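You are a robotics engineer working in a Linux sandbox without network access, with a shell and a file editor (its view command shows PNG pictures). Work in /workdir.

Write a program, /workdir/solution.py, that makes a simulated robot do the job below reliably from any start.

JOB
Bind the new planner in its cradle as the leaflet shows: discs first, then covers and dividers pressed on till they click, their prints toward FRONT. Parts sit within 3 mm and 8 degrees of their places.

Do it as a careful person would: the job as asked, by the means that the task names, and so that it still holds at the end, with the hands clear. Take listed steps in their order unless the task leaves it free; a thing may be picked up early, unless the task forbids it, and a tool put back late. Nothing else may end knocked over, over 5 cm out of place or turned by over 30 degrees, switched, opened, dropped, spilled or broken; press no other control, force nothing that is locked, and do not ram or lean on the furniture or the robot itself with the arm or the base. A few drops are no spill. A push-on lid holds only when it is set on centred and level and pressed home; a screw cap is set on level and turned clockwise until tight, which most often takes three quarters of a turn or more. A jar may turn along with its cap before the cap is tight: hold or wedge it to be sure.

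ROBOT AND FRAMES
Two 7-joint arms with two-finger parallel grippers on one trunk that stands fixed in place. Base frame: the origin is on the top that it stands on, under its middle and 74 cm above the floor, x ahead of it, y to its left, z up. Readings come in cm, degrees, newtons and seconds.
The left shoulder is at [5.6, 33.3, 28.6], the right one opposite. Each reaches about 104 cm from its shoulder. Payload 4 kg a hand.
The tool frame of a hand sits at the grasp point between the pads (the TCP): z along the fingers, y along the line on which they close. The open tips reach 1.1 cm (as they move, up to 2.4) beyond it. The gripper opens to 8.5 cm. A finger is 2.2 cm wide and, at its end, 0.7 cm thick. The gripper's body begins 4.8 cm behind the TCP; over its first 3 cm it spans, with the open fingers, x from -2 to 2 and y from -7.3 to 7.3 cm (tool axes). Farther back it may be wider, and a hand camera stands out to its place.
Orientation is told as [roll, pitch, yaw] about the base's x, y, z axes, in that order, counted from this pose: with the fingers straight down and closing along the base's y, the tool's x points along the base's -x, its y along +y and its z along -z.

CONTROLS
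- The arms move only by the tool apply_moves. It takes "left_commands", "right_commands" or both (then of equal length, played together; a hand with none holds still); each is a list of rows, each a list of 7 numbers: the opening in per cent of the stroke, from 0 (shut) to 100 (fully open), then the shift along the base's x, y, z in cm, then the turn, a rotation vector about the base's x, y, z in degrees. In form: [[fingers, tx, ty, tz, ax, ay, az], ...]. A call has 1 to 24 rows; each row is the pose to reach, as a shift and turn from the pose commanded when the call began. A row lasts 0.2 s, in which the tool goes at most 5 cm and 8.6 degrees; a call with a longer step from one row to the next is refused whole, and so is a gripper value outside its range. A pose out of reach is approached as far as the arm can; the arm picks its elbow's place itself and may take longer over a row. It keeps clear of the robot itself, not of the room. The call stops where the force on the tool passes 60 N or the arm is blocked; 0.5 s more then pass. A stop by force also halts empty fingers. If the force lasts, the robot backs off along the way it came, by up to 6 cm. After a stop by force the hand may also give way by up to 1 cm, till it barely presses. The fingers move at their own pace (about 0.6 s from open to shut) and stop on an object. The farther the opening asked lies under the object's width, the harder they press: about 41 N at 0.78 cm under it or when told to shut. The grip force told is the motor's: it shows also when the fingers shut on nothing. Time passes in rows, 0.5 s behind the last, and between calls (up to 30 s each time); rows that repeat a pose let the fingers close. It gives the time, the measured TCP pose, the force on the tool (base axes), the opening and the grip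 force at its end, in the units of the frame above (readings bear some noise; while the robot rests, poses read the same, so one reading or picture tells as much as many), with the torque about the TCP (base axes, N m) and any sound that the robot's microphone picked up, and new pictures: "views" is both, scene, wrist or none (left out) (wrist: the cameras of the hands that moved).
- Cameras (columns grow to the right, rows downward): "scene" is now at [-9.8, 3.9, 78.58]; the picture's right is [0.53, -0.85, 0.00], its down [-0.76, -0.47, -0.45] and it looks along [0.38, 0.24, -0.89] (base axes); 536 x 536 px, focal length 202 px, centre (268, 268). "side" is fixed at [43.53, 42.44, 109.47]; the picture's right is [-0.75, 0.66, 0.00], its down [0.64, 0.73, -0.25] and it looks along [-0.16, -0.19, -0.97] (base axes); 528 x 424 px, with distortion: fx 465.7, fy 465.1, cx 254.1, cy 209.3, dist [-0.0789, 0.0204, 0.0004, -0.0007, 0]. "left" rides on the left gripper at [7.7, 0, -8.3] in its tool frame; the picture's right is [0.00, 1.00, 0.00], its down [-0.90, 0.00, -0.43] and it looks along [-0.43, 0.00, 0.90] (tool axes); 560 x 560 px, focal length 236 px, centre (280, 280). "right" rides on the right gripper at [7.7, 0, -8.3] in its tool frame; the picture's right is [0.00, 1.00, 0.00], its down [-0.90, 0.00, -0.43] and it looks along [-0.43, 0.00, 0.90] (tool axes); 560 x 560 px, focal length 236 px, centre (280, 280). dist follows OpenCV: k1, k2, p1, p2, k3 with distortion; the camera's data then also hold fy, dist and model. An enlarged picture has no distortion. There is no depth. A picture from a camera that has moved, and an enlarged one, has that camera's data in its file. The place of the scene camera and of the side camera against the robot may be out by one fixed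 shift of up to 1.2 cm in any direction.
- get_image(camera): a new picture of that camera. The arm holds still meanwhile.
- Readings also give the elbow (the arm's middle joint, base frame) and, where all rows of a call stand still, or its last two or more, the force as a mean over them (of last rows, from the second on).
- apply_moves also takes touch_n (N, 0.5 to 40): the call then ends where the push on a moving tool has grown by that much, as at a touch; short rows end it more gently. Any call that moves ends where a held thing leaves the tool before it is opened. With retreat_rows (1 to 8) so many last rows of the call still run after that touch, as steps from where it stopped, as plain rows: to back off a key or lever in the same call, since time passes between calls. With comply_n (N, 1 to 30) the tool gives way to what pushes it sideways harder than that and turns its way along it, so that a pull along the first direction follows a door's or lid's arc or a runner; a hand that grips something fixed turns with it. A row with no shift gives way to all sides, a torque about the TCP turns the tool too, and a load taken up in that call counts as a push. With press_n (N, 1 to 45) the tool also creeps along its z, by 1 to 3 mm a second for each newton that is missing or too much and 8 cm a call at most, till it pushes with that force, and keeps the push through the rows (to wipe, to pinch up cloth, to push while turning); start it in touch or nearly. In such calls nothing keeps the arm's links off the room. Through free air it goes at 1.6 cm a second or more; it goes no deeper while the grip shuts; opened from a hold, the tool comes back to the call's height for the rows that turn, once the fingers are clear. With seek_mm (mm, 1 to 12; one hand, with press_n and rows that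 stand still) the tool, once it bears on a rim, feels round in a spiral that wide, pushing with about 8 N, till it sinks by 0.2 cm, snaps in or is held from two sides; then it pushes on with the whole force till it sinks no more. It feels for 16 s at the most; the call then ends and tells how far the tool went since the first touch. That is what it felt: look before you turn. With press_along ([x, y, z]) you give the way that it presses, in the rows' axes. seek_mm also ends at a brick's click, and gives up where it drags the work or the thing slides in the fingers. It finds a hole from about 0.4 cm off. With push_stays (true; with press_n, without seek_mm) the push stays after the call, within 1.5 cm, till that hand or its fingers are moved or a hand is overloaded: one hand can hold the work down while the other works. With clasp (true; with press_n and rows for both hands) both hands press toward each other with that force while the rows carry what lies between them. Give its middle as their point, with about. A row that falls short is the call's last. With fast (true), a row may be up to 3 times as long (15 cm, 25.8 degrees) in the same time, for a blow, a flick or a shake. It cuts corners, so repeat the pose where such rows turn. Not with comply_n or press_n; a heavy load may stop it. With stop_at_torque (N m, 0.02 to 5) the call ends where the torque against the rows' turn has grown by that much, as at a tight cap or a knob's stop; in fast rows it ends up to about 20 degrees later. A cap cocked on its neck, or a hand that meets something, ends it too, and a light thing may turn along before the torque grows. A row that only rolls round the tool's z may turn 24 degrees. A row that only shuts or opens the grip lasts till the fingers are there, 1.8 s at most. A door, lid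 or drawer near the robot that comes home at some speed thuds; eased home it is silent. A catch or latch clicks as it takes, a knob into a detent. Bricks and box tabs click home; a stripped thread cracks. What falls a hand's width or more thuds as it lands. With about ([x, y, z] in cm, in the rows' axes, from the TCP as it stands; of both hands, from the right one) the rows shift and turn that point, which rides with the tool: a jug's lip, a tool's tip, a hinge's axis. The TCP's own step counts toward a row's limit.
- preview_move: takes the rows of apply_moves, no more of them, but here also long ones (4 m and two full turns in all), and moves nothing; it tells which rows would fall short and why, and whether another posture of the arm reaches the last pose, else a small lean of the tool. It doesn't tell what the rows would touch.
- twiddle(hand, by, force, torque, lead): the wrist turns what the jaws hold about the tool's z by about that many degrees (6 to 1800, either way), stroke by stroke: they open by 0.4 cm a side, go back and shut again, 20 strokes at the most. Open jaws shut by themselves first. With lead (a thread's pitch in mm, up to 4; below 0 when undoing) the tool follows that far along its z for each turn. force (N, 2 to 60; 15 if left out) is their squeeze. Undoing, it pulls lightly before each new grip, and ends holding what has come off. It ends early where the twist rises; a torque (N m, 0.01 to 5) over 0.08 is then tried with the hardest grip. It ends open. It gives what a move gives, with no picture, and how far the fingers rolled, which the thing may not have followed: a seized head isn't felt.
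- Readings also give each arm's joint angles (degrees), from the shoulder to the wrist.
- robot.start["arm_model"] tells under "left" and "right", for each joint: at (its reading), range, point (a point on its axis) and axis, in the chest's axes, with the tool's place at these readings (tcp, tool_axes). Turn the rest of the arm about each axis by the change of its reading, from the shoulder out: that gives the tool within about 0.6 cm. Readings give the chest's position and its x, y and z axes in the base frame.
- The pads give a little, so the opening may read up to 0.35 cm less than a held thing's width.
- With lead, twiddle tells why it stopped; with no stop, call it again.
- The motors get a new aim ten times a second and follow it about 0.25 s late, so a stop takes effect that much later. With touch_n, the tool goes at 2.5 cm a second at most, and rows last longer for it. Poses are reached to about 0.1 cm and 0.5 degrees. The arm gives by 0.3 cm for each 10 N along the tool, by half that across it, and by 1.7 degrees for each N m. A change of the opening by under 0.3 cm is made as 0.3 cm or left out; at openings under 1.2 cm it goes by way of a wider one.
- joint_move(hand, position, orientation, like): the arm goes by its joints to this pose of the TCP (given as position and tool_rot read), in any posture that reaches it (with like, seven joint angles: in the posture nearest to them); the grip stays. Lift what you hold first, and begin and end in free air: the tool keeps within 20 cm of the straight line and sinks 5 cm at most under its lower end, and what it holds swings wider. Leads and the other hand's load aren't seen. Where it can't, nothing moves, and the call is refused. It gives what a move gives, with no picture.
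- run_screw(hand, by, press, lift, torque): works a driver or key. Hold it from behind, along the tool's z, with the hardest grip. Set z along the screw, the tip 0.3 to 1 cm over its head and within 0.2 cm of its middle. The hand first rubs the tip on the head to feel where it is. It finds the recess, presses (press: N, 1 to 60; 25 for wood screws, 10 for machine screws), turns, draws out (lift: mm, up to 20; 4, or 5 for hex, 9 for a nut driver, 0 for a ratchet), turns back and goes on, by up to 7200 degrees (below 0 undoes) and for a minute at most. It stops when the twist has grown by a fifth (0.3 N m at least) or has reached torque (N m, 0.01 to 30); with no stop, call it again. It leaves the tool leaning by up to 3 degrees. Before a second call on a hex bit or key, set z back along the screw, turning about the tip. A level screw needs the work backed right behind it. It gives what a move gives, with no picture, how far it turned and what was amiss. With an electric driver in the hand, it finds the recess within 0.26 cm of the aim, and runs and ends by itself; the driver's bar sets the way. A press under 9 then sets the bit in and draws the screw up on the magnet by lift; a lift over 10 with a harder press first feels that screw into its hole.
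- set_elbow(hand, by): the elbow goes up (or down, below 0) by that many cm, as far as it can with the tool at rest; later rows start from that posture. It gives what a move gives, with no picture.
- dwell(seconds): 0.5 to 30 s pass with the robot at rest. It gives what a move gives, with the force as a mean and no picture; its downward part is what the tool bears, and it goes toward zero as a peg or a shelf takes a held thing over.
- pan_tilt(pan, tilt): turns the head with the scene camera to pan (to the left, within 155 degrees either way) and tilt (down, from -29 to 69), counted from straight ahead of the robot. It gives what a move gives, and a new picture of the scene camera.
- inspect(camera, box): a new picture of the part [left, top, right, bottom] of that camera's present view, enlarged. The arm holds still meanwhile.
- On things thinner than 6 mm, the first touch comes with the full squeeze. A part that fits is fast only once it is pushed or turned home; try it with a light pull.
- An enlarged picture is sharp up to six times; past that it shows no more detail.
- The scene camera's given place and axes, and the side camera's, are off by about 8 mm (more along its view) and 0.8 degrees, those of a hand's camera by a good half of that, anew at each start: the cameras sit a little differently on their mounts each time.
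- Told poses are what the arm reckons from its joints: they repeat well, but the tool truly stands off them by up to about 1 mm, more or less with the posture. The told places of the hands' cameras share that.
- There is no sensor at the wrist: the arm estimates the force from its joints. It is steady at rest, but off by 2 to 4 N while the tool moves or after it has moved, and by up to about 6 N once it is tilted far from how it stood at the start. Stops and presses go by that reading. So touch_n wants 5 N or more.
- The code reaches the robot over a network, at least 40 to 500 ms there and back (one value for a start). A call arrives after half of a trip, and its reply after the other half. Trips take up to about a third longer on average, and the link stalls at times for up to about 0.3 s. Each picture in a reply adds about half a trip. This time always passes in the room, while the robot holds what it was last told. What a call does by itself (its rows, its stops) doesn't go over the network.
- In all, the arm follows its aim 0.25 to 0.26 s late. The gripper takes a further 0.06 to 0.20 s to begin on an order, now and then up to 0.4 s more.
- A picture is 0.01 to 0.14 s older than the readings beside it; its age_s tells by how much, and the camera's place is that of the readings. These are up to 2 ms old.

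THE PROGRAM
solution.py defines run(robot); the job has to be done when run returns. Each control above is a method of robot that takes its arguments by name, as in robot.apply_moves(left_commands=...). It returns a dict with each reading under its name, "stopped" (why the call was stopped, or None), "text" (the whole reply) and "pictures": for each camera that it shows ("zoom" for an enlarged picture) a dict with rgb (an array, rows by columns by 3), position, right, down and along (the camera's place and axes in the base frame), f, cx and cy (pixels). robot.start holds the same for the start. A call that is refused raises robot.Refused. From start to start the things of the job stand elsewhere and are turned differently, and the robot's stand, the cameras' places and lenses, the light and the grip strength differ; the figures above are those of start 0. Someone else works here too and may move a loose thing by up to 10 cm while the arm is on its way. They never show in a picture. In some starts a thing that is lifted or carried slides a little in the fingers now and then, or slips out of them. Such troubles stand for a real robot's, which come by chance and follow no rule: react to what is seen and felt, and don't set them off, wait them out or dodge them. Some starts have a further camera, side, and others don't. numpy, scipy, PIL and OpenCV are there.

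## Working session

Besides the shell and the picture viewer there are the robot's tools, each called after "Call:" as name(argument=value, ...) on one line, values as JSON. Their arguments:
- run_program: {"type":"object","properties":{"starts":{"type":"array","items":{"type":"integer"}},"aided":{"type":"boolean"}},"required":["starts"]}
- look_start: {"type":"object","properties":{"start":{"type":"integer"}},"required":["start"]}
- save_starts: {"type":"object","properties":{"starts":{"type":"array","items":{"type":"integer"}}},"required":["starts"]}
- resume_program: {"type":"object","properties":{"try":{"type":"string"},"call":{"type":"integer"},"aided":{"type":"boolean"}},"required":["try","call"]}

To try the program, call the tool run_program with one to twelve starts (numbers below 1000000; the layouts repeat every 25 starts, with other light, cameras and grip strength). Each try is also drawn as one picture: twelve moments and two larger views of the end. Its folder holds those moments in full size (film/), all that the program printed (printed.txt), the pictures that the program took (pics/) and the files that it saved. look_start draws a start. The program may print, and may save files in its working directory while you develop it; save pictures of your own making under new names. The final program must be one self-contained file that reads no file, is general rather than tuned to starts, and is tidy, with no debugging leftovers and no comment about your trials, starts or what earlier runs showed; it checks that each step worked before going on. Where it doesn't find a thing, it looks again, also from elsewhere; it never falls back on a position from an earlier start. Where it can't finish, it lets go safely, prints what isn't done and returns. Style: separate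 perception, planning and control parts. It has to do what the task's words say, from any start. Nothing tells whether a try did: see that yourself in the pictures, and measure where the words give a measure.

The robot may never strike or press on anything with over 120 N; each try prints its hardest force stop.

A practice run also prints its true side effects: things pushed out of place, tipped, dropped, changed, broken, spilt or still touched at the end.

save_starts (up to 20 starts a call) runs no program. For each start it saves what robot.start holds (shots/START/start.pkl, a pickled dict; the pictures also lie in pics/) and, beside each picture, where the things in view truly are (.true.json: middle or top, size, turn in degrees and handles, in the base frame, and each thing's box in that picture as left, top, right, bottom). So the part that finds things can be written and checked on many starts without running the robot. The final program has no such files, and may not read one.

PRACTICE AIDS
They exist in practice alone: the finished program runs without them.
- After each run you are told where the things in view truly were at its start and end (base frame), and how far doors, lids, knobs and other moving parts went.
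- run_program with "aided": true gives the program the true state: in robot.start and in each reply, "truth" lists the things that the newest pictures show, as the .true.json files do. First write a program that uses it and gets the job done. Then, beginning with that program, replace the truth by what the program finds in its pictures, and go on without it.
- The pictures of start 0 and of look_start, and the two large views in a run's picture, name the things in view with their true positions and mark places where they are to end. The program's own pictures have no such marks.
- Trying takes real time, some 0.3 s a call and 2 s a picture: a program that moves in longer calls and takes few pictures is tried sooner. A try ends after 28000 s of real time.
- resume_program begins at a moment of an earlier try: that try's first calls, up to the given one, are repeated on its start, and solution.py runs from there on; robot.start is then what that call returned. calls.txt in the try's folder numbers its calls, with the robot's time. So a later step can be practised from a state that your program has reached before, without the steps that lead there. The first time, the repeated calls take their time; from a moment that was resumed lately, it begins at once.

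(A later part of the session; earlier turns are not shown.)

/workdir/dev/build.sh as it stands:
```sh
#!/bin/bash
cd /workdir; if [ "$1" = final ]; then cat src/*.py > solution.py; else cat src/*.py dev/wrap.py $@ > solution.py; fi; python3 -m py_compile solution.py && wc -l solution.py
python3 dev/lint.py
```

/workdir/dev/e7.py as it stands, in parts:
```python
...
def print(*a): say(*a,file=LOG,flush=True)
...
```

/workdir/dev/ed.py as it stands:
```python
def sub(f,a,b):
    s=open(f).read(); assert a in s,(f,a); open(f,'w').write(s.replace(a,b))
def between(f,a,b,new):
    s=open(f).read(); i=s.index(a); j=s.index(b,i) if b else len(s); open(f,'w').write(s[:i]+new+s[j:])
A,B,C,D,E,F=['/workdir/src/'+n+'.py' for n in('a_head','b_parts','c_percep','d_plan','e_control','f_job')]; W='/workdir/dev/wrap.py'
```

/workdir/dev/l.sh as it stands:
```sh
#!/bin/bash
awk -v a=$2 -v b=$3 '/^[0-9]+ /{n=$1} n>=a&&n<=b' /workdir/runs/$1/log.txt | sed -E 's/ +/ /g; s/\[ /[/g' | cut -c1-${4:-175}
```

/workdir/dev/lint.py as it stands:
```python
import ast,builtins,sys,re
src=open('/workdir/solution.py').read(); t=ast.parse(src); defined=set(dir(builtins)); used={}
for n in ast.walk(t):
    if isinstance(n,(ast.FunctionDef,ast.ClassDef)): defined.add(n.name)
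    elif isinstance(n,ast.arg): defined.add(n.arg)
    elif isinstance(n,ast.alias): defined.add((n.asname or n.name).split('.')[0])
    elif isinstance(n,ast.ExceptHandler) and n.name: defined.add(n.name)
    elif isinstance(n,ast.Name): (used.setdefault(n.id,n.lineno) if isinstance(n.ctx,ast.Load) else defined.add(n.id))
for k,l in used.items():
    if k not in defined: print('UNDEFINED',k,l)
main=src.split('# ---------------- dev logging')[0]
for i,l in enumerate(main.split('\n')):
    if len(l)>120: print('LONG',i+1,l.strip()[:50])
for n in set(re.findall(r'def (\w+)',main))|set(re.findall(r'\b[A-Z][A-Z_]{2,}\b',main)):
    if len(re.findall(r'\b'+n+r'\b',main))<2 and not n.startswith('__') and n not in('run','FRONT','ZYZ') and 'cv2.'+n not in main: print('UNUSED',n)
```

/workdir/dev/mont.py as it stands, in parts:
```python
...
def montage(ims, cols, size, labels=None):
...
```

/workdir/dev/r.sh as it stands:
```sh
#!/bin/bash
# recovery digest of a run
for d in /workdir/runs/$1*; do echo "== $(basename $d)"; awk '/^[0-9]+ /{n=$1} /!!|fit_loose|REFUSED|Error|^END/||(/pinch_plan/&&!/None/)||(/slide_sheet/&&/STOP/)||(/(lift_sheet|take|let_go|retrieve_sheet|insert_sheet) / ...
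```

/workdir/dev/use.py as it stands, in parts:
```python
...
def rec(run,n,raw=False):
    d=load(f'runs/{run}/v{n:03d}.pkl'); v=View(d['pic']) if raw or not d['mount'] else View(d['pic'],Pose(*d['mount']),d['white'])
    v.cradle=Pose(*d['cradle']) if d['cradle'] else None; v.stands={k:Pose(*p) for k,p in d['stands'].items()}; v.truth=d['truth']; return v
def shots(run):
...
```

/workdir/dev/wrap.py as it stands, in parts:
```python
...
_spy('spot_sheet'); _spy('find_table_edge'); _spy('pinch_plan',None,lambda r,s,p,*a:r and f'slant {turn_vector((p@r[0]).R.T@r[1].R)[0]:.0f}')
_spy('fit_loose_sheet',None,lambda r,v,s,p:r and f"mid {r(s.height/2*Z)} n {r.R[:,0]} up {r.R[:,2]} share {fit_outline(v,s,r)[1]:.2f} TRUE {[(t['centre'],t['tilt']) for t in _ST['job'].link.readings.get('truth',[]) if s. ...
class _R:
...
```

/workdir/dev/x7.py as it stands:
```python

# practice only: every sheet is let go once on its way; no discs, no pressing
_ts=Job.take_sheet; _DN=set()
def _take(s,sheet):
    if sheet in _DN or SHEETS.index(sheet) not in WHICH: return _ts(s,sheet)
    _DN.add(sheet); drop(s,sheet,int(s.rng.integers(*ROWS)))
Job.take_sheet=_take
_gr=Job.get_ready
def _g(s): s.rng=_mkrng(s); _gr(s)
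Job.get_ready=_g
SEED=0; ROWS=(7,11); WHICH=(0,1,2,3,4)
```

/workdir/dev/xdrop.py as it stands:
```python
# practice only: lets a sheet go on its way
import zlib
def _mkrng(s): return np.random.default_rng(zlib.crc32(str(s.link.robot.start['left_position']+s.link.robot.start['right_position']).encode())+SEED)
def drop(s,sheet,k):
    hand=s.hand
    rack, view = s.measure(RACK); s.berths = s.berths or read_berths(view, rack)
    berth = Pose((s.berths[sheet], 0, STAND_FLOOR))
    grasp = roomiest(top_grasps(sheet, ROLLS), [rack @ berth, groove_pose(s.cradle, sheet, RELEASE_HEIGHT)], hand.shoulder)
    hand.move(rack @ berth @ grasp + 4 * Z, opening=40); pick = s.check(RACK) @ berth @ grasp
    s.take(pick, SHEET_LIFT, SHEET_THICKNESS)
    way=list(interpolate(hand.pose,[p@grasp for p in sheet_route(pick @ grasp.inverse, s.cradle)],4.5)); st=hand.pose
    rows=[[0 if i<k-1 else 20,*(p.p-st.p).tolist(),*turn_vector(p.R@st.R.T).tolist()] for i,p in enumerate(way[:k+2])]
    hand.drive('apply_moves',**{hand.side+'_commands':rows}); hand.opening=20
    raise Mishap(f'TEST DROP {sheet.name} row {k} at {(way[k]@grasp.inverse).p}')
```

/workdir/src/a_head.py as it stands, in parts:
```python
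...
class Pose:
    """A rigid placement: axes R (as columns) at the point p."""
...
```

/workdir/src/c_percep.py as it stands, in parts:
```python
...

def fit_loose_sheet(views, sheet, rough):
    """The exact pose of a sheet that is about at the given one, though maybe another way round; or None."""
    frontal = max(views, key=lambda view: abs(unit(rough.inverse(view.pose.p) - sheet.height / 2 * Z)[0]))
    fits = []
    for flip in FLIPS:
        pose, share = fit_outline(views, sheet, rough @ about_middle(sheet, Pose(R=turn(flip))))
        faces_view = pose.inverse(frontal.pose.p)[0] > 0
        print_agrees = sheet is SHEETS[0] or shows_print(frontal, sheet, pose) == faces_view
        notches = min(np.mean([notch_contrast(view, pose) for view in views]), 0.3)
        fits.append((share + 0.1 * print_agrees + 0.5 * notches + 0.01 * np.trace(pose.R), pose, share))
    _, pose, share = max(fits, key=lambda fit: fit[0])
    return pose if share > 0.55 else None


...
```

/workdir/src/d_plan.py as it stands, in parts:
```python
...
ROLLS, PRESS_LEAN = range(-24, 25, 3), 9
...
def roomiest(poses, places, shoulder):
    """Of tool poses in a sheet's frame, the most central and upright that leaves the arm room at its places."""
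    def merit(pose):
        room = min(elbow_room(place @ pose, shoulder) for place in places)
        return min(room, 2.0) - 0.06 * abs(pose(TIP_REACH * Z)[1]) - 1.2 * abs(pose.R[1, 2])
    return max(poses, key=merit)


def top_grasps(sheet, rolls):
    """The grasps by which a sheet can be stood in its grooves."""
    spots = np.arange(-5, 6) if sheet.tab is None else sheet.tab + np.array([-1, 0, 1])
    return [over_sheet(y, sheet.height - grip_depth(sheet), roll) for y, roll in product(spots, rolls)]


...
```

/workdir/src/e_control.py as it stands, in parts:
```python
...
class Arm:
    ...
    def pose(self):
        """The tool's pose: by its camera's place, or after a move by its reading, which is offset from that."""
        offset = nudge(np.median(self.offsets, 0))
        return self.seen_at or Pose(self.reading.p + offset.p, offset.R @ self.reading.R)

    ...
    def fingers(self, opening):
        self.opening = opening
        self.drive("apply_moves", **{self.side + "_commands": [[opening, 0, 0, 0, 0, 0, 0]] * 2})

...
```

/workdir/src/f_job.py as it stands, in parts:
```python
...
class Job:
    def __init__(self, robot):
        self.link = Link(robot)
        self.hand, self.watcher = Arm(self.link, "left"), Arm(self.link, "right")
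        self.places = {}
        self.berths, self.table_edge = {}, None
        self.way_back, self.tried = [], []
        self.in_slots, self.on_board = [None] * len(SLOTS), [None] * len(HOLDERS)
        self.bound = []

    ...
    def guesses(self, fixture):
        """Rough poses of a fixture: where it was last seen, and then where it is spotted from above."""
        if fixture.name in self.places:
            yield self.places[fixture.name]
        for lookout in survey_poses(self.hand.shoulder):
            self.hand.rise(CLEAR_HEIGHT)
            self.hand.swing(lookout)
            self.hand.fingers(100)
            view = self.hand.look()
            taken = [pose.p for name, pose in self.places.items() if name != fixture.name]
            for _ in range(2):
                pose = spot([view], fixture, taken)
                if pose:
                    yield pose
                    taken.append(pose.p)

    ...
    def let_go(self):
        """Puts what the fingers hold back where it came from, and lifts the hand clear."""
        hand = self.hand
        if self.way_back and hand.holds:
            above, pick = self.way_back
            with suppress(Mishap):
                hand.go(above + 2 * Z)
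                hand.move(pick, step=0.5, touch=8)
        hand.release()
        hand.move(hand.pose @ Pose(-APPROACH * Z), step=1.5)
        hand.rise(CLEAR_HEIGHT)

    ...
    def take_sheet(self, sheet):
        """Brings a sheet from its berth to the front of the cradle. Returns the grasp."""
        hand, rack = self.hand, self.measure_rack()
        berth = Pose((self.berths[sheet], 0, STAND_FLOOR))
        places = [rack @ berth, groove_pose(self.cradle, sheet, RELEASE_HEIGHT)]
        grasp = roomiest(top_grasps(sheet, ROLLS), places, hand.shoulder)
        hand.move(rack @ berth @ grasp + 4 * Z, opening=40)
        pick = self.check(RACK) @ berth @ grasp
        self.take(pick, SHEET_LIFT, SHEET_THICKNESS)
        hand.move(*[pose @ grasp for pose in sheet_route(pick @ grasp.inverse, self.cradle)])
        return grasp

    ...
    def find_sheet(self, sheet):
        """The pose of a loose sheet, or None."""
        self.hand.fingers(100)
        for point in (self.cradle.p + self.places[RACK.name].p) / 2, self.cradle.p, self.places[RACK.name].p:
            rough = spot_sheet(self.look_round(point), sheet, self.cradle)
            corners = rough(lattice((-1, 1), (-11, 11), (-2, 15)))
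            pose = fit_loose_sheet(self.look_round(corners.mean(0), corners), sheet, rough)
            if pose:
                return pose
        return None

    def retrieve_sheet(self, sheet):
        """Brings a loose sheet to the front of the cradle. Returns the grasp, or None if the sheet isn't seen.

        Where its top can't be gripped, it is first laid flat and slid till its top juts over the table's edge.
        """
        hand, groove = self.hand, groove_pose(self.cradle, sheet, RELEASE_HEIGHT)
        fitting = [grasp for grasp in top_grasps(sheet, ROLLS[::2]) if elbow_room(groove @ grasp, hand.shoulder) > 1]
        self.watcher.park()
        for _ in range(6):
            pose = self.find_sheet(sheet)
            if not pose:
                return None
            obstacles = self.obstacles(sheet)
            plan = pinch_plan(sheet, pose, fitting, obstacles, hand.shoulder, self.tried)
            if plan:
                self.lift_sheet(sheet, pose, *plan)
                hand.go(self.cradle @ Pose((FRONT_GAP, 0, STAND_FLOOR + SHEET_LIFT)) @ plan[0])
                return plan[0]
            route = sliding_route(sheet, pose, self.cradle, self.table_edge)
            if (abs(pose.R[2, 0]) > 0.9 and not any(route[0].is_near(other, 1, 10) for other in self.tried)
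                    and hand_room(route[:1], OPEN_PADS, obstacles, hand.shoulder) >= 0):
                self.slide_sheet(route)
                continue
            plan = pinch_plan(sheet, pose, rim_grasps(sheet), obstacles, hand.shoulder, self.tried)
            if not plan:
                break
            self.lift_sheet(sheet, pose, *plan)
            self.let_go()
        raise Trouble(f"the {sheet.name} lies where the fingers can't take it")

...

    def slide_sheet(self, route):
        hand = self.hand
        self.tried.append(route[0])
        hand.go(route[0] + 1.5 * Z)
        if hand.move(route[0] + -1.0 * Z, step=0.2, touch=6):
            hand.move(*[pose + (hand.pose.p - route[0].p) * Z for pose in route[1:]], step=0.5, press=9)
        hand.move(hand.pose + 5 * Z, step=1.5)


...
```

```bash
cd /workdir && dev/r.sh 034; dev/l.sh 034_start2 222 272 200
```

```text
== 034_start2
156: !! Mishap TEST DROP plain cover row 10 at [24.31 -18.22 19.8 ]
184:  mid [27.3 -17.69 1.43] n [0.21 0.03 0.98] up [-0.97 -0.1 0.21] share 0.88 TRUE [([27.2, -17.7, 1.5], 78)]
187 slide_sheet
207:  mid [34.29 -17.68 0.1 ] n [0.01 0.01 1. ] up [-0.99 -0.11 0.01] share 0.89 TRUE [([34.1, -17.7, 0.1], 90)]
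210 slide_sheet
231:  mid [39.73 -27.42 0.16] n [0.01 -0. -1. ] up [0.67 -0.74 0.01] share 0.95 TRUE [([39.6, -27.4, 0.1], 90)]
231: * pinch_plan () slant -30
265: !! Trouble the plain cover didn't click home
271:END ['gold', 'red', 'gold', 'red', 'gold', 'red', 'gold'] [] 512.3
222 look_round J r 411.9 [44.04, -11.22, 25.95] [-0.2, -25.0, -179.8] F [-2.3, -0.2, -0.6] gap 8.52 q [23 37 0 68 -9 98 -22]
223 get_image right look_round 
 * spot_sheet <[43.98 -32.15 0.28] [-100.03 44.22 97.85]> 
224 look_round J r 417.5 [40.98, -45.36, 32.02] [0.0, -10.1, 179.8] F [1.1, -1.2, -1.1] gap 8.52 q [-16 16 1 86 3 88 17]
225 inspect right look_round 
226 look_round J r 420.6 [31.98, -27.33, 38.0] [0.1, -0.1, 179.9] F [-2.4, -3.4, -1.5] gap 8.52 q [10 -6 -1 99 0 88 -12]
227 inspect right look_round 
228 look_round J r 423.7 [41.01, -9.31, 31.97] [-0.1, -9.9, -180.0] F [-1.3, -3.3, 0.0] gap 8.52 q [29 22 -2 77 -4 89 -30]
229 inspect right look_round 
230 look_round J r 426.6 [51.02, -27.29, 25.98] [0.0, -25.2, 179.8] F [-1.5, 0.7, -2.0] gap 8.52 q [6 41 0 60 -3 104 -6]
231 inspect right look_round 
 * fit_loose_sheet <[35.45 -22.66 0.12] [37.52 83.86 -37.44]> mid [39.73 -27.42 0.16] n [0.01 -0. -1. ] up [0.67 -0.74 0.01] share 0.95 TRUE [([39.6, -27.4, 0.1], 90)]
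 * pinch_plan (<[0. 2. 13.15] [127.28 127.28 0. ]> <[48.61 -34.3 0.97] [-113.9 -43.82 24.9 ]> <[45.6 -30.95 0.95] [-113.9 -43.82 24.9 ]>) slant -30
232 lift_sheet r 429.5 [51.02, -27.3, 25.95] [0.1, -25.1, 179.9] F [-1.7, 0.9, -2.1] gap 2.36 q [6 41 0 61 -2 103 -6]
233 lift_sheet J r 433.6 [48.64, -34.3, 26.0] [-29.7, 0.0, -138.0] F [-2.5, -0.2, -1.3] gap 2.36 q [-14 36 -1 73 -16 96 57]
234 lift_sheet r 435.9 [48.58, -34.35, 0.88] [-60.3, 0.2, -137.8] F [-2.2, -0.3, 1.4] gap 2.36 q [-21 78 -4 55 -22 102 67]
235 take r 438.5 [45.54, -30.96, 1.05] [-59.7, 0.3, -138.3] F [-0.6, -4.7, 0.0] gap 2.36 q [-20 73 -5 68 -23 93 68]
236 take r 440.2 [45.55, -31.01, 1.2] [-60.7, 0.2, -138.3] F [0.4, -3.3, 3.5] gap 1.04 q [-20 74 -5 67 -23 94 68]
237 lift_sheet r 445.5 [31.97, -31.06, 39.77] [-28.9, 0.3, -137.9] F [0.7, -1.5, 0.6] gap 0.24 q [-18 8 -4 88 -16 108 54]
238 retrieve_sheet r 447.9 [23.56, -24.99, 39.81] [0.0, 0.0, -90.3] F [-0.3, -4.7, 0.0] gap 0.24 q [-4 -18 -17 103 -5 94 77]
239 retrieve_sheet r 449.4 [23.59, -25.05, 32.9] [0.1, 0.0, -89.8] F [-1.2, -1.4, -1.8] gap 0.24 q [-3 -17 -18 115 -5 81 77]
240 insert_sheet r 454.5 [23.47, -24.99, 22.85] [0.0, 0.0, -89.8] F [-1.6, -2.8, -0.7] gap 0.24 q [-2 -11 -21 131 -5 59 74]
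241 inspect right check 
 * refit <[18.08 -26.91 0. ] [0. 0. 0.]> 0.86 ('cradle', 73, array([0.03, 0.04, 0.01, -0.01, 0. , -0. ]))
242 insert_sheet r 457.1 [16.77, -25.03, 22.85] [-0.4, -0.1, -90.4] F [-0.7, -2.9, -0.8] gap 0.24 q [-1 -22 -22 136 -9 65 74]
243 inspect right check 
 * refit <[18.09 -26.99 0. ] [0. 0. -0.02]> 0.94 ('cradle', 36, array([0.02, -0.08, -0.02, -0.01, -0.01, -0.02]))
244 watch_sheet l 461.4 [38.55, -12.71, 23.52] [-0.2, -55.0, -145.1] F [-0.6, 0.2, 1.2] gap 8.52 q [25 53 -11 62 -41 91 -60]
245 inspect left watch_sheet 
 * register True 0.89 
 * fit_sheet <[16.7 -27.16 9.4 ] [-0.39 0.4 -0.35]> 1.0 REL <[-1.4 -0.16 9.4 ] [-0.39 0.4 -0.33]> MOVED <[-0. -0.17 -0.34] [-0.21 0. 0. ]>
 * name_sheet plain cover ([-0.29 0.15] 0.03)
246 insert_sheet r 465.1 [16.82, -24.9, 19.69] [-0.1, 0.3, -89.9] F [-0.7, -0.9, -0.2] gap 0.24 q [-1 -19 -24 142 -10 56 73]
247 inspect left watch_sheet 
 * register True 0.88 
 * fit_sheet <[16.83 -26.95 6.17] [0.12 0.01 0.12]> 0.94 REL <[-1.26 0.04 6.17] [0.12 0.01 0.14]> MOVED <[0. -0. -0.02] [0.09 -0. 0. ]>
 * name_sheet plain cover ([-0.27 0.15] 0.03)
248 release r 467.5 [16.82, -24.91, 19.68] [-0.1, 0.3, -89.9] F [-0.7, -0.9, 0.4] gap 1.48 q [-1 -19 -24 142 -10 56 73]
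249 insert_sheet r 468.9 [18.85, -24.97, 22.2] [-0.1, 0.4, -89.8] F [-1.2, -2.3, -2.2] gap 1.48 q [-1 -18 -22 136 -8 61 74]
250 inspect left watch_sheet 
 * register True 0.86 
 * fit_sheet <[16.82 -27.04 4.38] [0.03 -0. -0.02]> 0.98 REL <[-1.27 -0.05 4.38] [0.03 -0. 0. ]> MOVED <[0. -0.05 0.05] [0.03 -0. 0. ]>
 * name_sheet plain cover ([-0.24 0.14] 0.03)
251 press_sheet r 471.2 [17.21, -28.01, 21.0] [-9.0, -2.6, -89.7] F [-1.7, -0.7, -0.2] gap 0.0 q [-3 -12 -19 136 -4 64 76]
252 press_sheet r 473.9 [17.34, -27.94, 19.44] [-8.7, -2.7, -89.7] F [-2.1, -1.7, 0.5] gap 0.0 q [-2 -10 -20 139 -4 60 75] STOP row 9 (right hand): the force on the tool changed
253 press_sheet r 475.1 [16.99, -28.08, 20.98] [-9.3, -3.4, -89.2] F [-1.9, -1.3, -2.1] gap 0.0 q [-2 -11 -20 136 -4 64 75]
254 press_sheet r 476.2 [17.16, -28.06, 20.97] [-9.0, -3.0, -89.7] F [-1.7, -1.7, -0.9] gap 0.0 q [-2 -12 -19 136 -4 64 76]
255 press_sheet r 479.1 [17.29, -28.02, 19.39] [-9.1, -2.6, -89.6] F [0.0, -3.8, 1.3] gap 0.0 q [-2 -9 -19 139 -4 60 75] STOP row 10 (right hand): the force on the tool change
256 press_sheet r 480.4 [17.08, -28.0, 20.93] [-9.3, -3.0, -89.5] F [-1.0, 0.0, -3.9] gap 0.0 q [-2 -11 -19 136 -4 64 76]
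257 press_sheet r 481.6 [17.19, -24.51, 21.03] [-9.1, -3.0, -89.5] F [-1.2, -2.8, -0.1] gap 0.0 q [1 -9 -26 134 -6 64 67]
258 press_sheet r 484.7 [17.32, -24.59, 19.42] [-9.1, -2.9, -89.6] F [-1.3, -1.8, 3.7] gap 0.0 q [2 -7 -26 136 -5 59 66] STOP row 12 (right hand): the force on the tool change
259 press_sheet r 486.0 [17.06, -24.56, 20.91] [-9.0, -2.9, -89.6] F [-3.2, -2.1, -1.5] gap 0.0 q [2 -9 -25 135 -6 63 67]
260 press_sheet r 487.2 [17.23, -28.89, 21.1] [-9.2, -6.0, -89.3] F [-3.7, -1.2, -0.7] gap 0.0 q [-1 -11 -20 136 -1 65 72]
261 press_sheet r 490.4 [17.54, -28.86, 19.43] [-9.1, -5.8, -89.1] F [0.0, -1.9, 1.5] gap 0.0 q [-1 -8 -21 138 0 60 71] STOP row 12 (right hand): the force on the tool change
262 press_sheet r 491.6 [17.23, -28.9, 21.0] [-9.0, -5.8, -89.1] F [-2.8, -2.1, -2.3] gap 0.0 q [-1 -11 -20 136 -1 64 73]
263 press_sheet r 493.1 [17.1, -28.02, 21.0] [-9.1, -2.8, -89.5] F [1.0, -1.9, -2.4] gap 0.0 q [-1 -12 -18 136 -4 64 76]
264 press_sheet r 496.4 [17.49, -28.05, 19.41] [-9.0, -2.5, -89.5] F [-0.9, -2.0, 3.1] gap 0.0 q [-1 -9 -18 138 -3 60 75] STOP row 11 (right hand): the force on the tool change
265 press_sheet r 497.7 [17.16, -28.0, 20.94] [-9.1, -3.0, -89.4] F [-1.0, -0.8, -2.0] gap 0.0 q [0 -11 -18 136 -4 64 75]
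 !! Trouble the plain cover didn't click home ['do', 'bind_sheets', 'press_sheet']
266 release r 499.1 [17.17, -28.01, 20.93] [-9.2, -2.9, -89.5] F [-1.2, -0.6, -1.8] gap 1.2 q [0 -11 -18 136 -4 64 75]
267 let_go r 500.6 [17.69, -27.88, 23.91] [-9.1, -2.9, -89.5] F [-3.7, -1.4, -1.4] gap 1.2 q [0 -14 -17 132 -4 71 76]
268 let_go r 501.9 [17.64, -27.86, 26.02] [-9.1, -2.9, -89.5] F [0.8, -1.9, -2.2] gap 1.2 q [0 -16 -16 128 -4 76 77]
269 park l 503.2 [38.57, -12.66, 26.02] [0.0, -54.9, -145.2] F [0.0, -0.9, -0.1] gap 8.52 q [25 51 -11 60 -41 93 -62]
270 park J l 508.1 [44.98, 44.59, 38.0] [0.0, 0.0, -180.0] F [0.6, -1.0, -1.8] gap 8.52 q [-16 13 1 79 0 89 17]
271 park J r 512.3 [44.96, -44.56, 37.94] [0.1, -0.2, 179.9] F [-1.7, -2.0, -0.2] gap 1.2 q [-16 13 1 78 0 89 17]
END ['gold', 'red', 'gold', 'red', 'gold', 'red', 'gold'] [] 512.3
```

View /workdir/runs/034_start2/film.png

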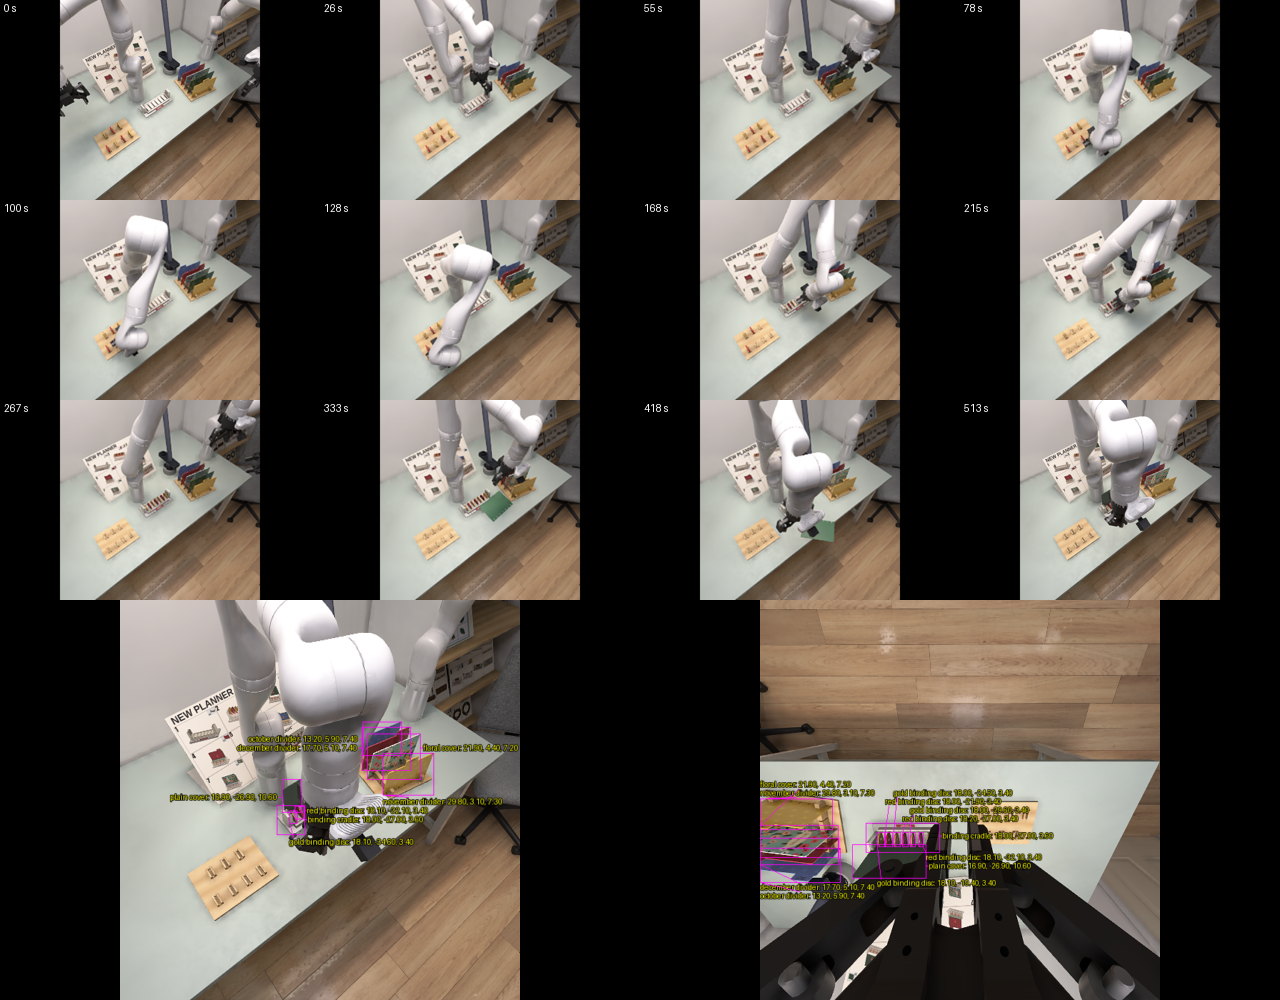

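```bash
cd /workdir && ls runs | tail -30 | tr '\n' ' ' && cat dev/mont.py && python3 - <<'E'
exec(open('dev/use.py').read())
ims=[]
for run,n in (('034_start2',203),('034_start2',227),('034_start2',245),('034_start2',250)):
    v=rec(run,n); ims.append(v.rgb[...,::-1].clip(0,255).astype(np.uint8)); print(v.rgb.shape)
import glob
for run in ('025_start117',):
    sh=[s for s in shots(run) if s[2]=='watch_sheet'][:3]
    for s in (sh[0],sh[2]):
        v=rec(run,s[0]); ims.append(v.rgb[...,::-1].clip(0,255).astype(np.uint8))
ims=[cv2.resize(i,(520,520)) for i in ims]
cv2.imwrite('/tmp/a.png',np.vstack([np.hstack(ims[:3]),np.hstack(ims[3:6])]))
E
```

```text
025_start107 025_start114 025_start116 025_start117 025_start118 025_start119 025_start120 025_start121 025_start122 025_start123 025_start124 026_start0 026_start10 026_start11 026_start20 026_start4 026_start5 027_start115 028_start115 029_start115 030_start115 031_start115 032_start1 032_start13 032_start16 032_start2 032_start3 032_start9 033_start2 034_start2 import cv2, numpy as np, sys
def montage(ims, cols, size, labels=None):
    out=[]
    for i,im in enumerate(ims):
        h,w=im.shape[:2]; s=min(size[0]/w,size[1]/h)
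        r=cv2.resize(im,(int(w*s),int(h*s)),interpolation=cv2.INTER_AREA if s<1 else cv2.INTER_CUBIC)
        if r.ndim==2: r=cv2.cvtColor(r,cv2.COLOR_GRAY2BGR)
        c=np.zeros((size[1],size[0],3),np.uint8); c[:r.shape[0],:r.shape[1]]=r
        if labels: 
            cv2.putText(c,str(labels[i]),(4,16),0,0.55,(0,0,0),3); cv2.putText(c,str(labels[i]),(4,16),0,0.55,(0,255,255),1)
        out.append(c)
    while len(out)%cols: out.append(np.zeros_like(out[0]))
    return np.vstack([np.hstack(out[i:i+cols]) for i in range(0,len(out),cols)])
if __name__=='__main__':
    out,cols,w,h=sys.argv[1],int(sys.argv[2]),int(sys.argv[3]),int(sys.argv[4])
    fs=sys.argv[5:]
    cv2.imwrite(out,montage([cv2.imread(f) for f in fs],cols,(w,h),['/'.join(f.replace('/pics','').split('/')[-2:]) for f in fs]))
(560, 560, 3)
(560, 560, 3)
(560, 560, 3)
(560, 560, 3)
```

View /tmp/a.png

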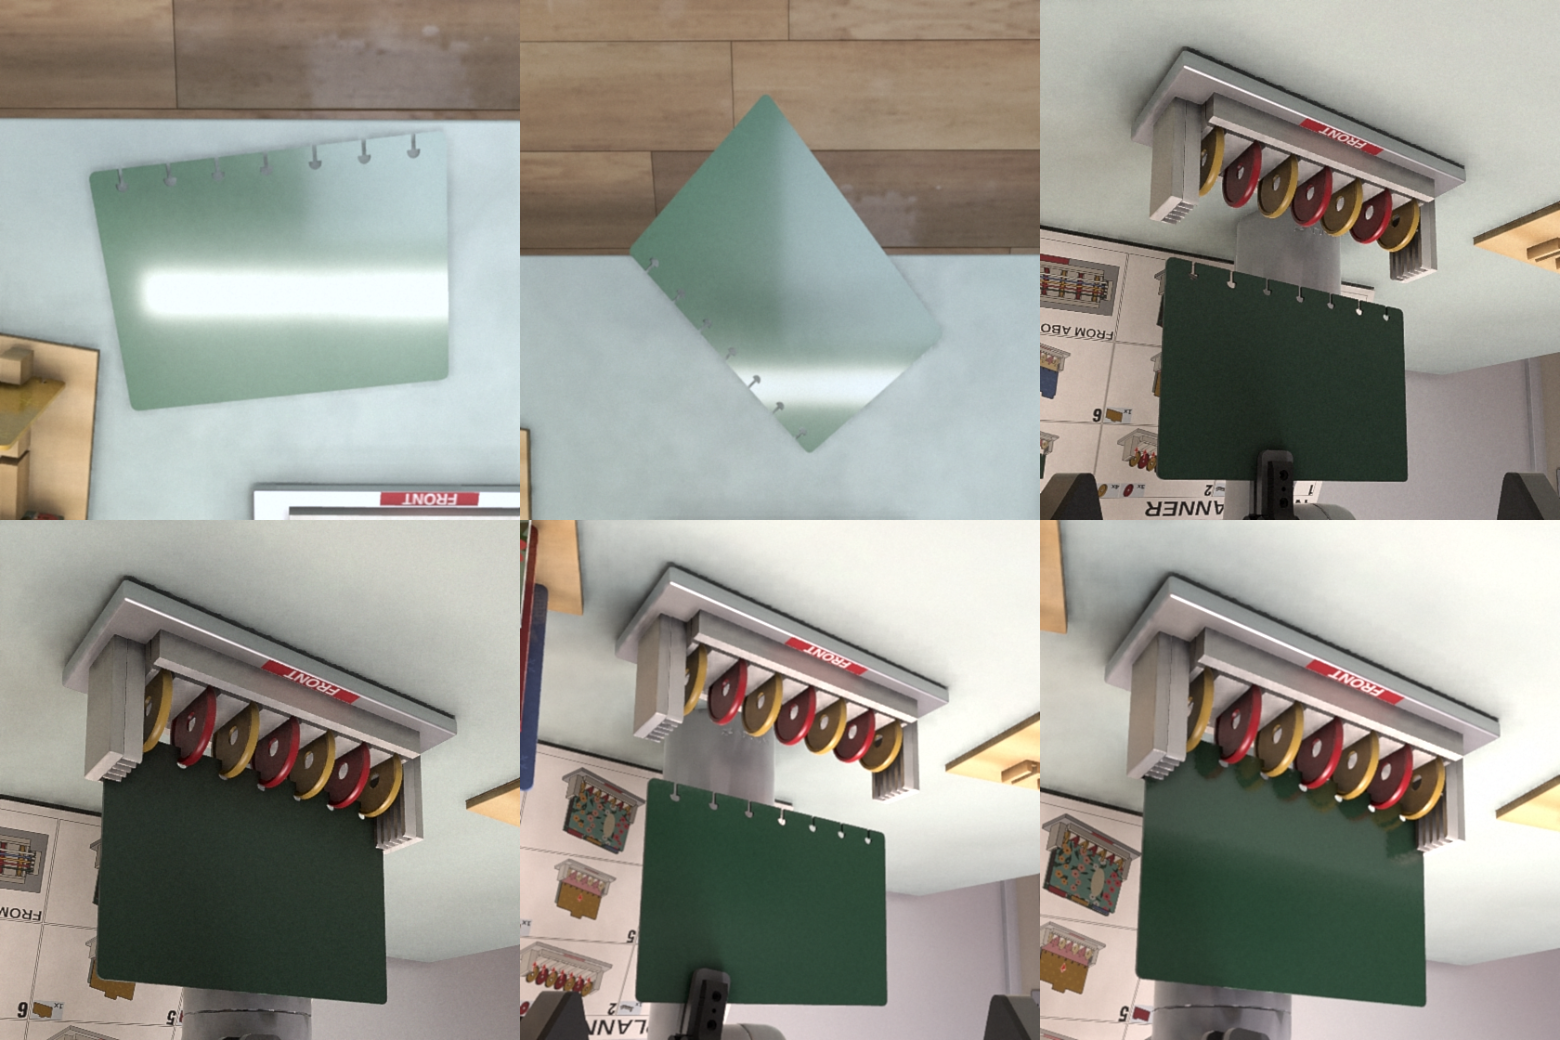

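```bash
cd /workdir && ls -d runs/*start2 && grep -h "press_sheet" runs/016_start2/log.txt | head -4 | cut -c1-220; python3 - <<'E'
exec(open('dev/use.py').read())
ims=[];lab=[]
import glob
for run in ['016_start2']+[os.path.basename(d) for d in sorted(glob.glob('runs/025*'))][:11]:
    try:
        sh=[s for s in shots(run) if s[2]=='watch_sheet'][:3]
        v=rec(run,sh[2][0]); ims.append(v.rgb[...,::-1].clip(0,255).astype(np.uint8)); lab.append(run)
    except Exception as e: print(run,e)
cv2.imwrite('/tmp/a.png',montage(ims,4,(380,380),lab))
E
```

```text
runs/008_start2
runs/016_start2
runs/023_start2
runs/032_start2
runs/033_start2
runs/034_start2
144 press_sheet  r 263.7 [18.83, -26.69, 21.96] [-0.3, -8.4, -90.3] F [-3.0, -2.4, -3.8] gap 1.68 q [  5 -14 -26 135   1  62  59]
146 press_sheet  r 265.8 [17.25, -27.98, 21.09] [-8.7, -2.6, -89.5] F [-1.1, -0.9, 0.8] gap 0.0 q [  4 -12 -14 136  -3  64  75]
147 press_sheet  r 268.7 [17.31, -28.06, 19.43] [-9.0, -2.9, -89.3] F [-0.4, -2.3, 2.4] gap 0.0 q [  4  -9 -15 139  -3  60  74] STOP row 10 (right hand): the force on the tool change heard: snap
148 press_sheet  r 269.8 [17.09, -28.12, 20.96] [-9.3, -3.2, -89.8] F [-1.9, -2.0, -1.3] gap 0.0 q [  4 -11 -15 136  -3  64  74]
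```

View /tmp/a.png

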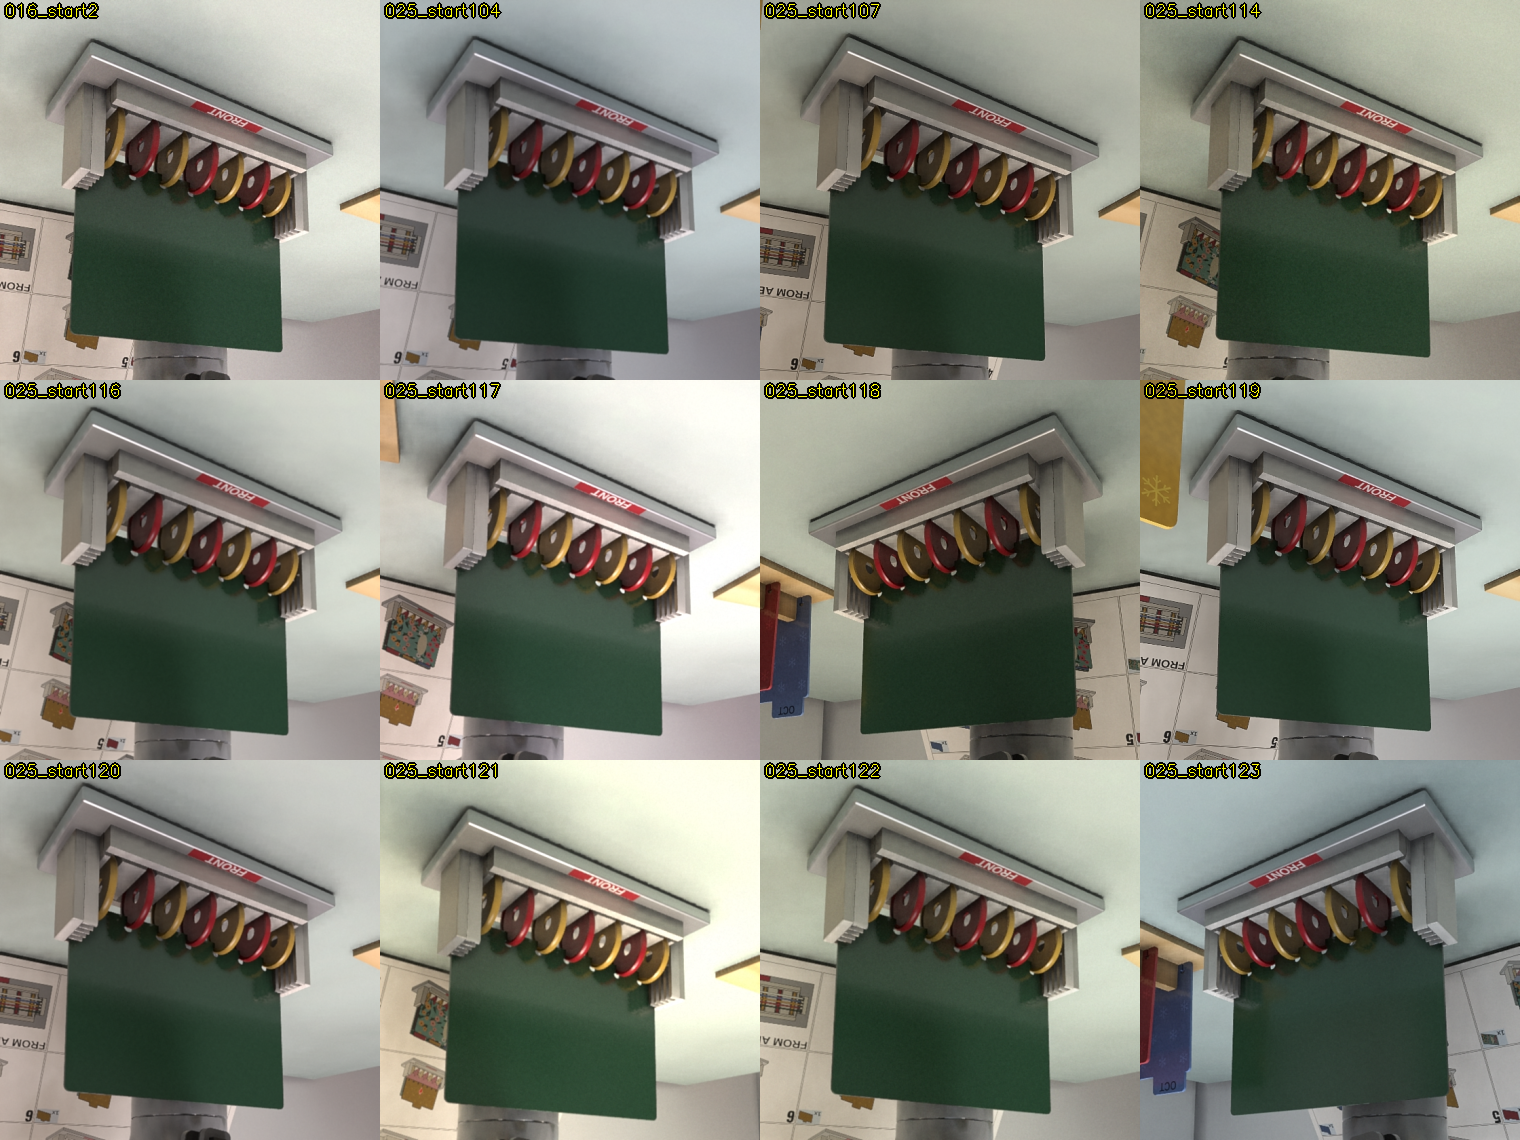

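```bash
cd /workdir && python3 - <<'E'
exec(open('dev/ed.py').read())
sub(C,'''def fit_loose_sheet(views, sheet, rough):
    """The exact pose of a sheet that is about at the given one, though maybe another way round; or None."""
''','''def fit_loose_sheet(views, sheet, rough, last):
    """The exact pose of a sheet that is about at the rough one, though maybe another way round; or None.

    Where two ways round look alike, it is the one that is turned less from the sheet's last pose.
    """
''')
sub(C,"0.01 * np.trace(pose.R)","0.01 * np.sum(pose.R * last.R)")
sub(F,"self.way_back, self.tried = [], []","self.way_back, self.tried, self.last_grasp = [], [], Pose()")
sub(F,'''        self.hand.fingers(100)
        for point in''','''        self.hand.fingers(100)
        last = self.hand.pose @ self.last_grasp.inverse
        for point in''')
sub(F,"corners), sheet, rough)","corners), sheet, rough, last)")
sub(F,"grasp = roomiest(top_grasps(sheet, ROLLS), places, hand.shoulder)","grasp = self.last_grasp = roomiest(top_grasps(sheet, ROLLS), places, hand.shoulder)")
sub(F,'''        hand = self.hand
        self.tried.append(pick)''','''        hand, self.last_grasp = self.hand, grasp
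        self.tried.append(pick)''')
sub(F,'''    def slide_sheet(self, route):
        hand = self.hand
''','''    def slide_sheet(self, sheet_pose, route):
        hand, self.last_grasp = self.hand, sheet_pose.inverse @ route[0]
''')
sub(F,"self.slide_sheet(route)","self.slide_sheet(pose, route)")
sub(W,"lambda r,v,s,p:r and f\"mid","lambda r,v,s,p,l:r and f\"mid")
sub('dev/xdrop.py',"grasp = roomiest(","grasp = s.last_grasp = roomiest(")
E
dev/build.sh dev/xdrop.py dev/x7.py
```

```text
1621 solution.py
```

Call:
run_program(starts=[2], aided=true)

```text
start 2: the program ran to its end; ended at 383 s after 200 calls; force stops 0; side effects: pl back is still touched; picture: runs/035_start2/film.png
truly, at the start (base frame, cm): binding cradle middle [18.0, -27.0, 3.6], turned 90.0 degrees; gold binding disc middle [26.1, -51.3, 3.0], turned 180.0 degrees; red binding disc middle [26.1, -64.8, 3.0], turned 180.0 degrees; gold binding disc middle [18.1, -53.5, 3.0], turned 180.0 degrees; red binding disc middle [18.1, -58.0, 3.0], turned 180.0 degrees; gold binding disc middle [26.1, -60.3, 3.0], turned 180.0 degrees; red binding disc middle [26.1, -55.8, 3.0], turned 180.0 degrees; gold binding disc middle [18.1, -62.5, 3.0], turned 180.0 degrees; plain cover middle [26.0, 3.8, 7.2], turned 81.0 degrees; december divider middle [17.7, 5.1, 7.4], turned 81.0 degrees; november divider middle [29.8, 3.1, 7.3], turned 81.0 degrees; october divider middle [13.2, 5.9, 7.4], turned 81.0 degrees; floral cover middle [21.9, 4.4, 7.2], turned 81.0 degrees; disc board middle [22.0, -58.0, 1.0], turned 90.0 degrees
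truly, at the end (base frame, cm): binding cradle middle [17.0, -26.9, 3.6], turned 96.0 degrees; gold binding disc middle [18.0, -34.4, 3.4], turned 6.0 degrees; red binding disc middle [16.8, -27.0, 3.4], turned 6.0 degrees; gold binding disc middle [17.2, -29.4, 3.4], turned -174.0 degrees; red binding disc middle [16.3, -21.9, 3.4], turned 6.0 degrees; gold binding disc middle [16.2, -19.3, 3.4], turned 6.0 degrees; red binding disc middle [17.7, -32.0, 3.4], turned -174.0 degrees; gold binding disc middle [16.6, -24.4, 3.4], turned 6.0 degrees; plain cover middle [48.7, -44.6, 29.7], turned -180.0 degrees; december divider middle [17.7, 5.1, 7.4], turned 81.0 degrees; november divider middle [29.8, 3.1, 7.3], turned 81.0 degrees; october divider middle [13.2, 5.9, 7.4], turned 81.0 degrees; floral cover middle [21.4, 4.5, 7.2], turned 81.0 degrees
Stopped, since the right arm fell short (out of reach). Not done: plain cover, December divider, November divider, October divider, floral cover.
```

```bash
cd /workdir && dev/r.sh 035
```

```text
== 035_start2
156: !! Mishap TEST DROP plain cover row 10 at [24.3 -18.22 19.8 ]
184:  mid [26.38 -16.13 1.72] n [0.19 0.01 0.98] up [-0.95 -0.24 0.19] share 0.87 TRUE [([26.2, -16.2, 1.7], 79)]
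184: * pinch_plan () slant -30
194: !! Mishap the cradle isn't where it was
196: !! Trouble the right arm fell short (out of reach) ['let_go', 'go', 'move']
197: !! Trouble the right arm fell short (out of reach) ['let_go', 'go', 'move']
200:END ['gold', 'red', 'gold', 'red', 'gold', 'red', 'gold'] [] 382.8
```

```bash
cd /workdir && dev/l.sh 035_start2 184 200 260; python3 - <<'E'
exec(open('dev/use.py').read())
ims=[rec('035_start2',n).rgb[...,::-1].clip(0,255).astype(np.uint8) for n in (180,184,194)]
cv2.imwrite('/tmp/a.png',montage(ims,3,(480,480)))
E
```

```text
184 inspect right look_round 
 * fit_loose_sheet <[32.47 -14.58 0.5 ] [11.47 -78.33 9.9 ]> mid [26.38 -16.13 1.72] n [0.19 0.01 0.98] up [-0.95 -0.24 0.19] share 0.87 TRUE [([26.2, -16.2, 1.7], 79)]
 * pinch_plan (<[0. 5.73 13.37] [117.56 -117.56 18.62]> <[14.32 -11.95 4.85] [-96.17 101.99 -47.42]> <[18.72 -12.27 3.98] [-96.17 101.99 -47.42]>) slant -30
185 lift_sheet r 334.0 [46.47, -16.1, 25.96] [0.2, -25.0, 179.9] F [-0.8, 1.2, 0.9] gap 2.36 q [18 38 0 67 -7 100 -17]
186 lift_sheet J r 342.0 [14.34, -11.95, 25.9] [-48.9, 1.2, 86.3] F [-1.7, -2.2, -0.2] gap 2.36 q [118 10 -5 130 38 79 123]
187 lift_sheet r 344.5 [14.34, -12.08, 4.9] [-48.9, 1.0, 86.1] F [-1.5, 0.0, -0.7] gap 2.36 q [130 49 10 139 54 38 89]
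188 take r 347.2 [18.59, -12.32, 3.98] [-48.8, 1.0, 86.1] F [-3.7, -2.6, -0.7] gap 2.36 q [131 53 22 144 66 26 84]
189 take r 348.8 [18.77, -12.33, 4.15] [-49.9, 1.4, 86.1] F [-4.0, -0.4, 3.6] gap 1.2 q [131 54 22 143 65 28 84]
190 lift_sheet r 353.6 [16.31, -12.3, 39.91] [-47.4, 0.6, 85.9] F [-1.1, -2.6, -3.5] gap 0.24 q [131 -6 11 114 39 101 144]
191 retrieve_sheet r 356.2 [23.54, -21.32, 39.79] [0.1, 17.9, 89.9] F [-3.2, -2.2, -1.0] gap 0.24 q [153 -33 58 99 27 117 175]
192 retrieve_sheet r 357.6 [23.48, -21.35, 33.16] [0.0, 17.9, 89.9] F [-1.5, -3.4, 0.8] gap 0.24 q [154 -36 62 110 29 106 172]
193 insert_sheet r 362.6 [23.46, -21.26, 23.1] [0.0, 17.9, 89.9] F [-0.2, -2.1, 2.1] gap 0.24 q [160 -40 74 124 36 91 166]
194 inspect right check 
 * refit None 0.52 ('cradle', 63, array([-0.18, 0.34, -0.02, 0.01, 0. , 0.8 ]))
 !! Mishap the cradle isn't where it was ['place_sheet', 'insert_sheet', 'check']
195 make_room l 366.0 [42.46, 17.33, 26.46] [0.5, -55.2, -145.6] F [-0.1, -1.5, 1.0] gap 8.52 q [0 44 -1 73 -30 109 -33]
196 let_go r 367.8 [32.6, -22.87, 23.13] [29.8, 5.9, 91.7] F [-0.7, 0.1, -0.4] gap 0.24 q [156 -77 67 100 40 118 175] right hand out of reach, approached as far as the arm can: row 5 (row 5: joint 6, 7 at its end (1 is at the sh
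 !! Trouble the right arm fell short (out of reach) ['let_go', 'go', 'move']
197 let_go r 368.9 [32.57, -22.83, 23.13] [30.4, 5.9, 91.8] F [-2.3, -0.5, -0.3] gap 0.24 q [156 -78 67 99 40 118 175] right hand out of reach, approached as far as the arm can: row 1 (row 1: joint 6, 7 at its end (1 is at the sh
 !! Trouble the right arm fell short (out of reach) ['let_go', 'go', 'move']
198 park J l 372.4 [45.0, 44.6, 38.0] [0.1, 0.2, 180.0] F [1.0, -1.0, 1.0] gap 8.52 q [-16 13 2 79 0 89 17]
199 park r 373.5 [32.4, -22.69, 24.27] [30.1, 5.9, 91.3] F [-1.8, -1.6, -2.1] gap 0.24 q [156 -76 66 99 39 118 175] right hand out of reach, approached as far as the arm can: row 1 (row 1: joint 6, 7 at its end (1 is at the sh
200 park J r 382.8 [45.04, -44.57, 38.0] [0.2, -0.1, -179.8] F [-1.8, -0.7, 0.4] gap 0.24 q [-14 13 3 78 0 89 17]
END ['gold', 'red', 'gold', 'red', 'gold', 'red', 'gold'] [] 382.8
```

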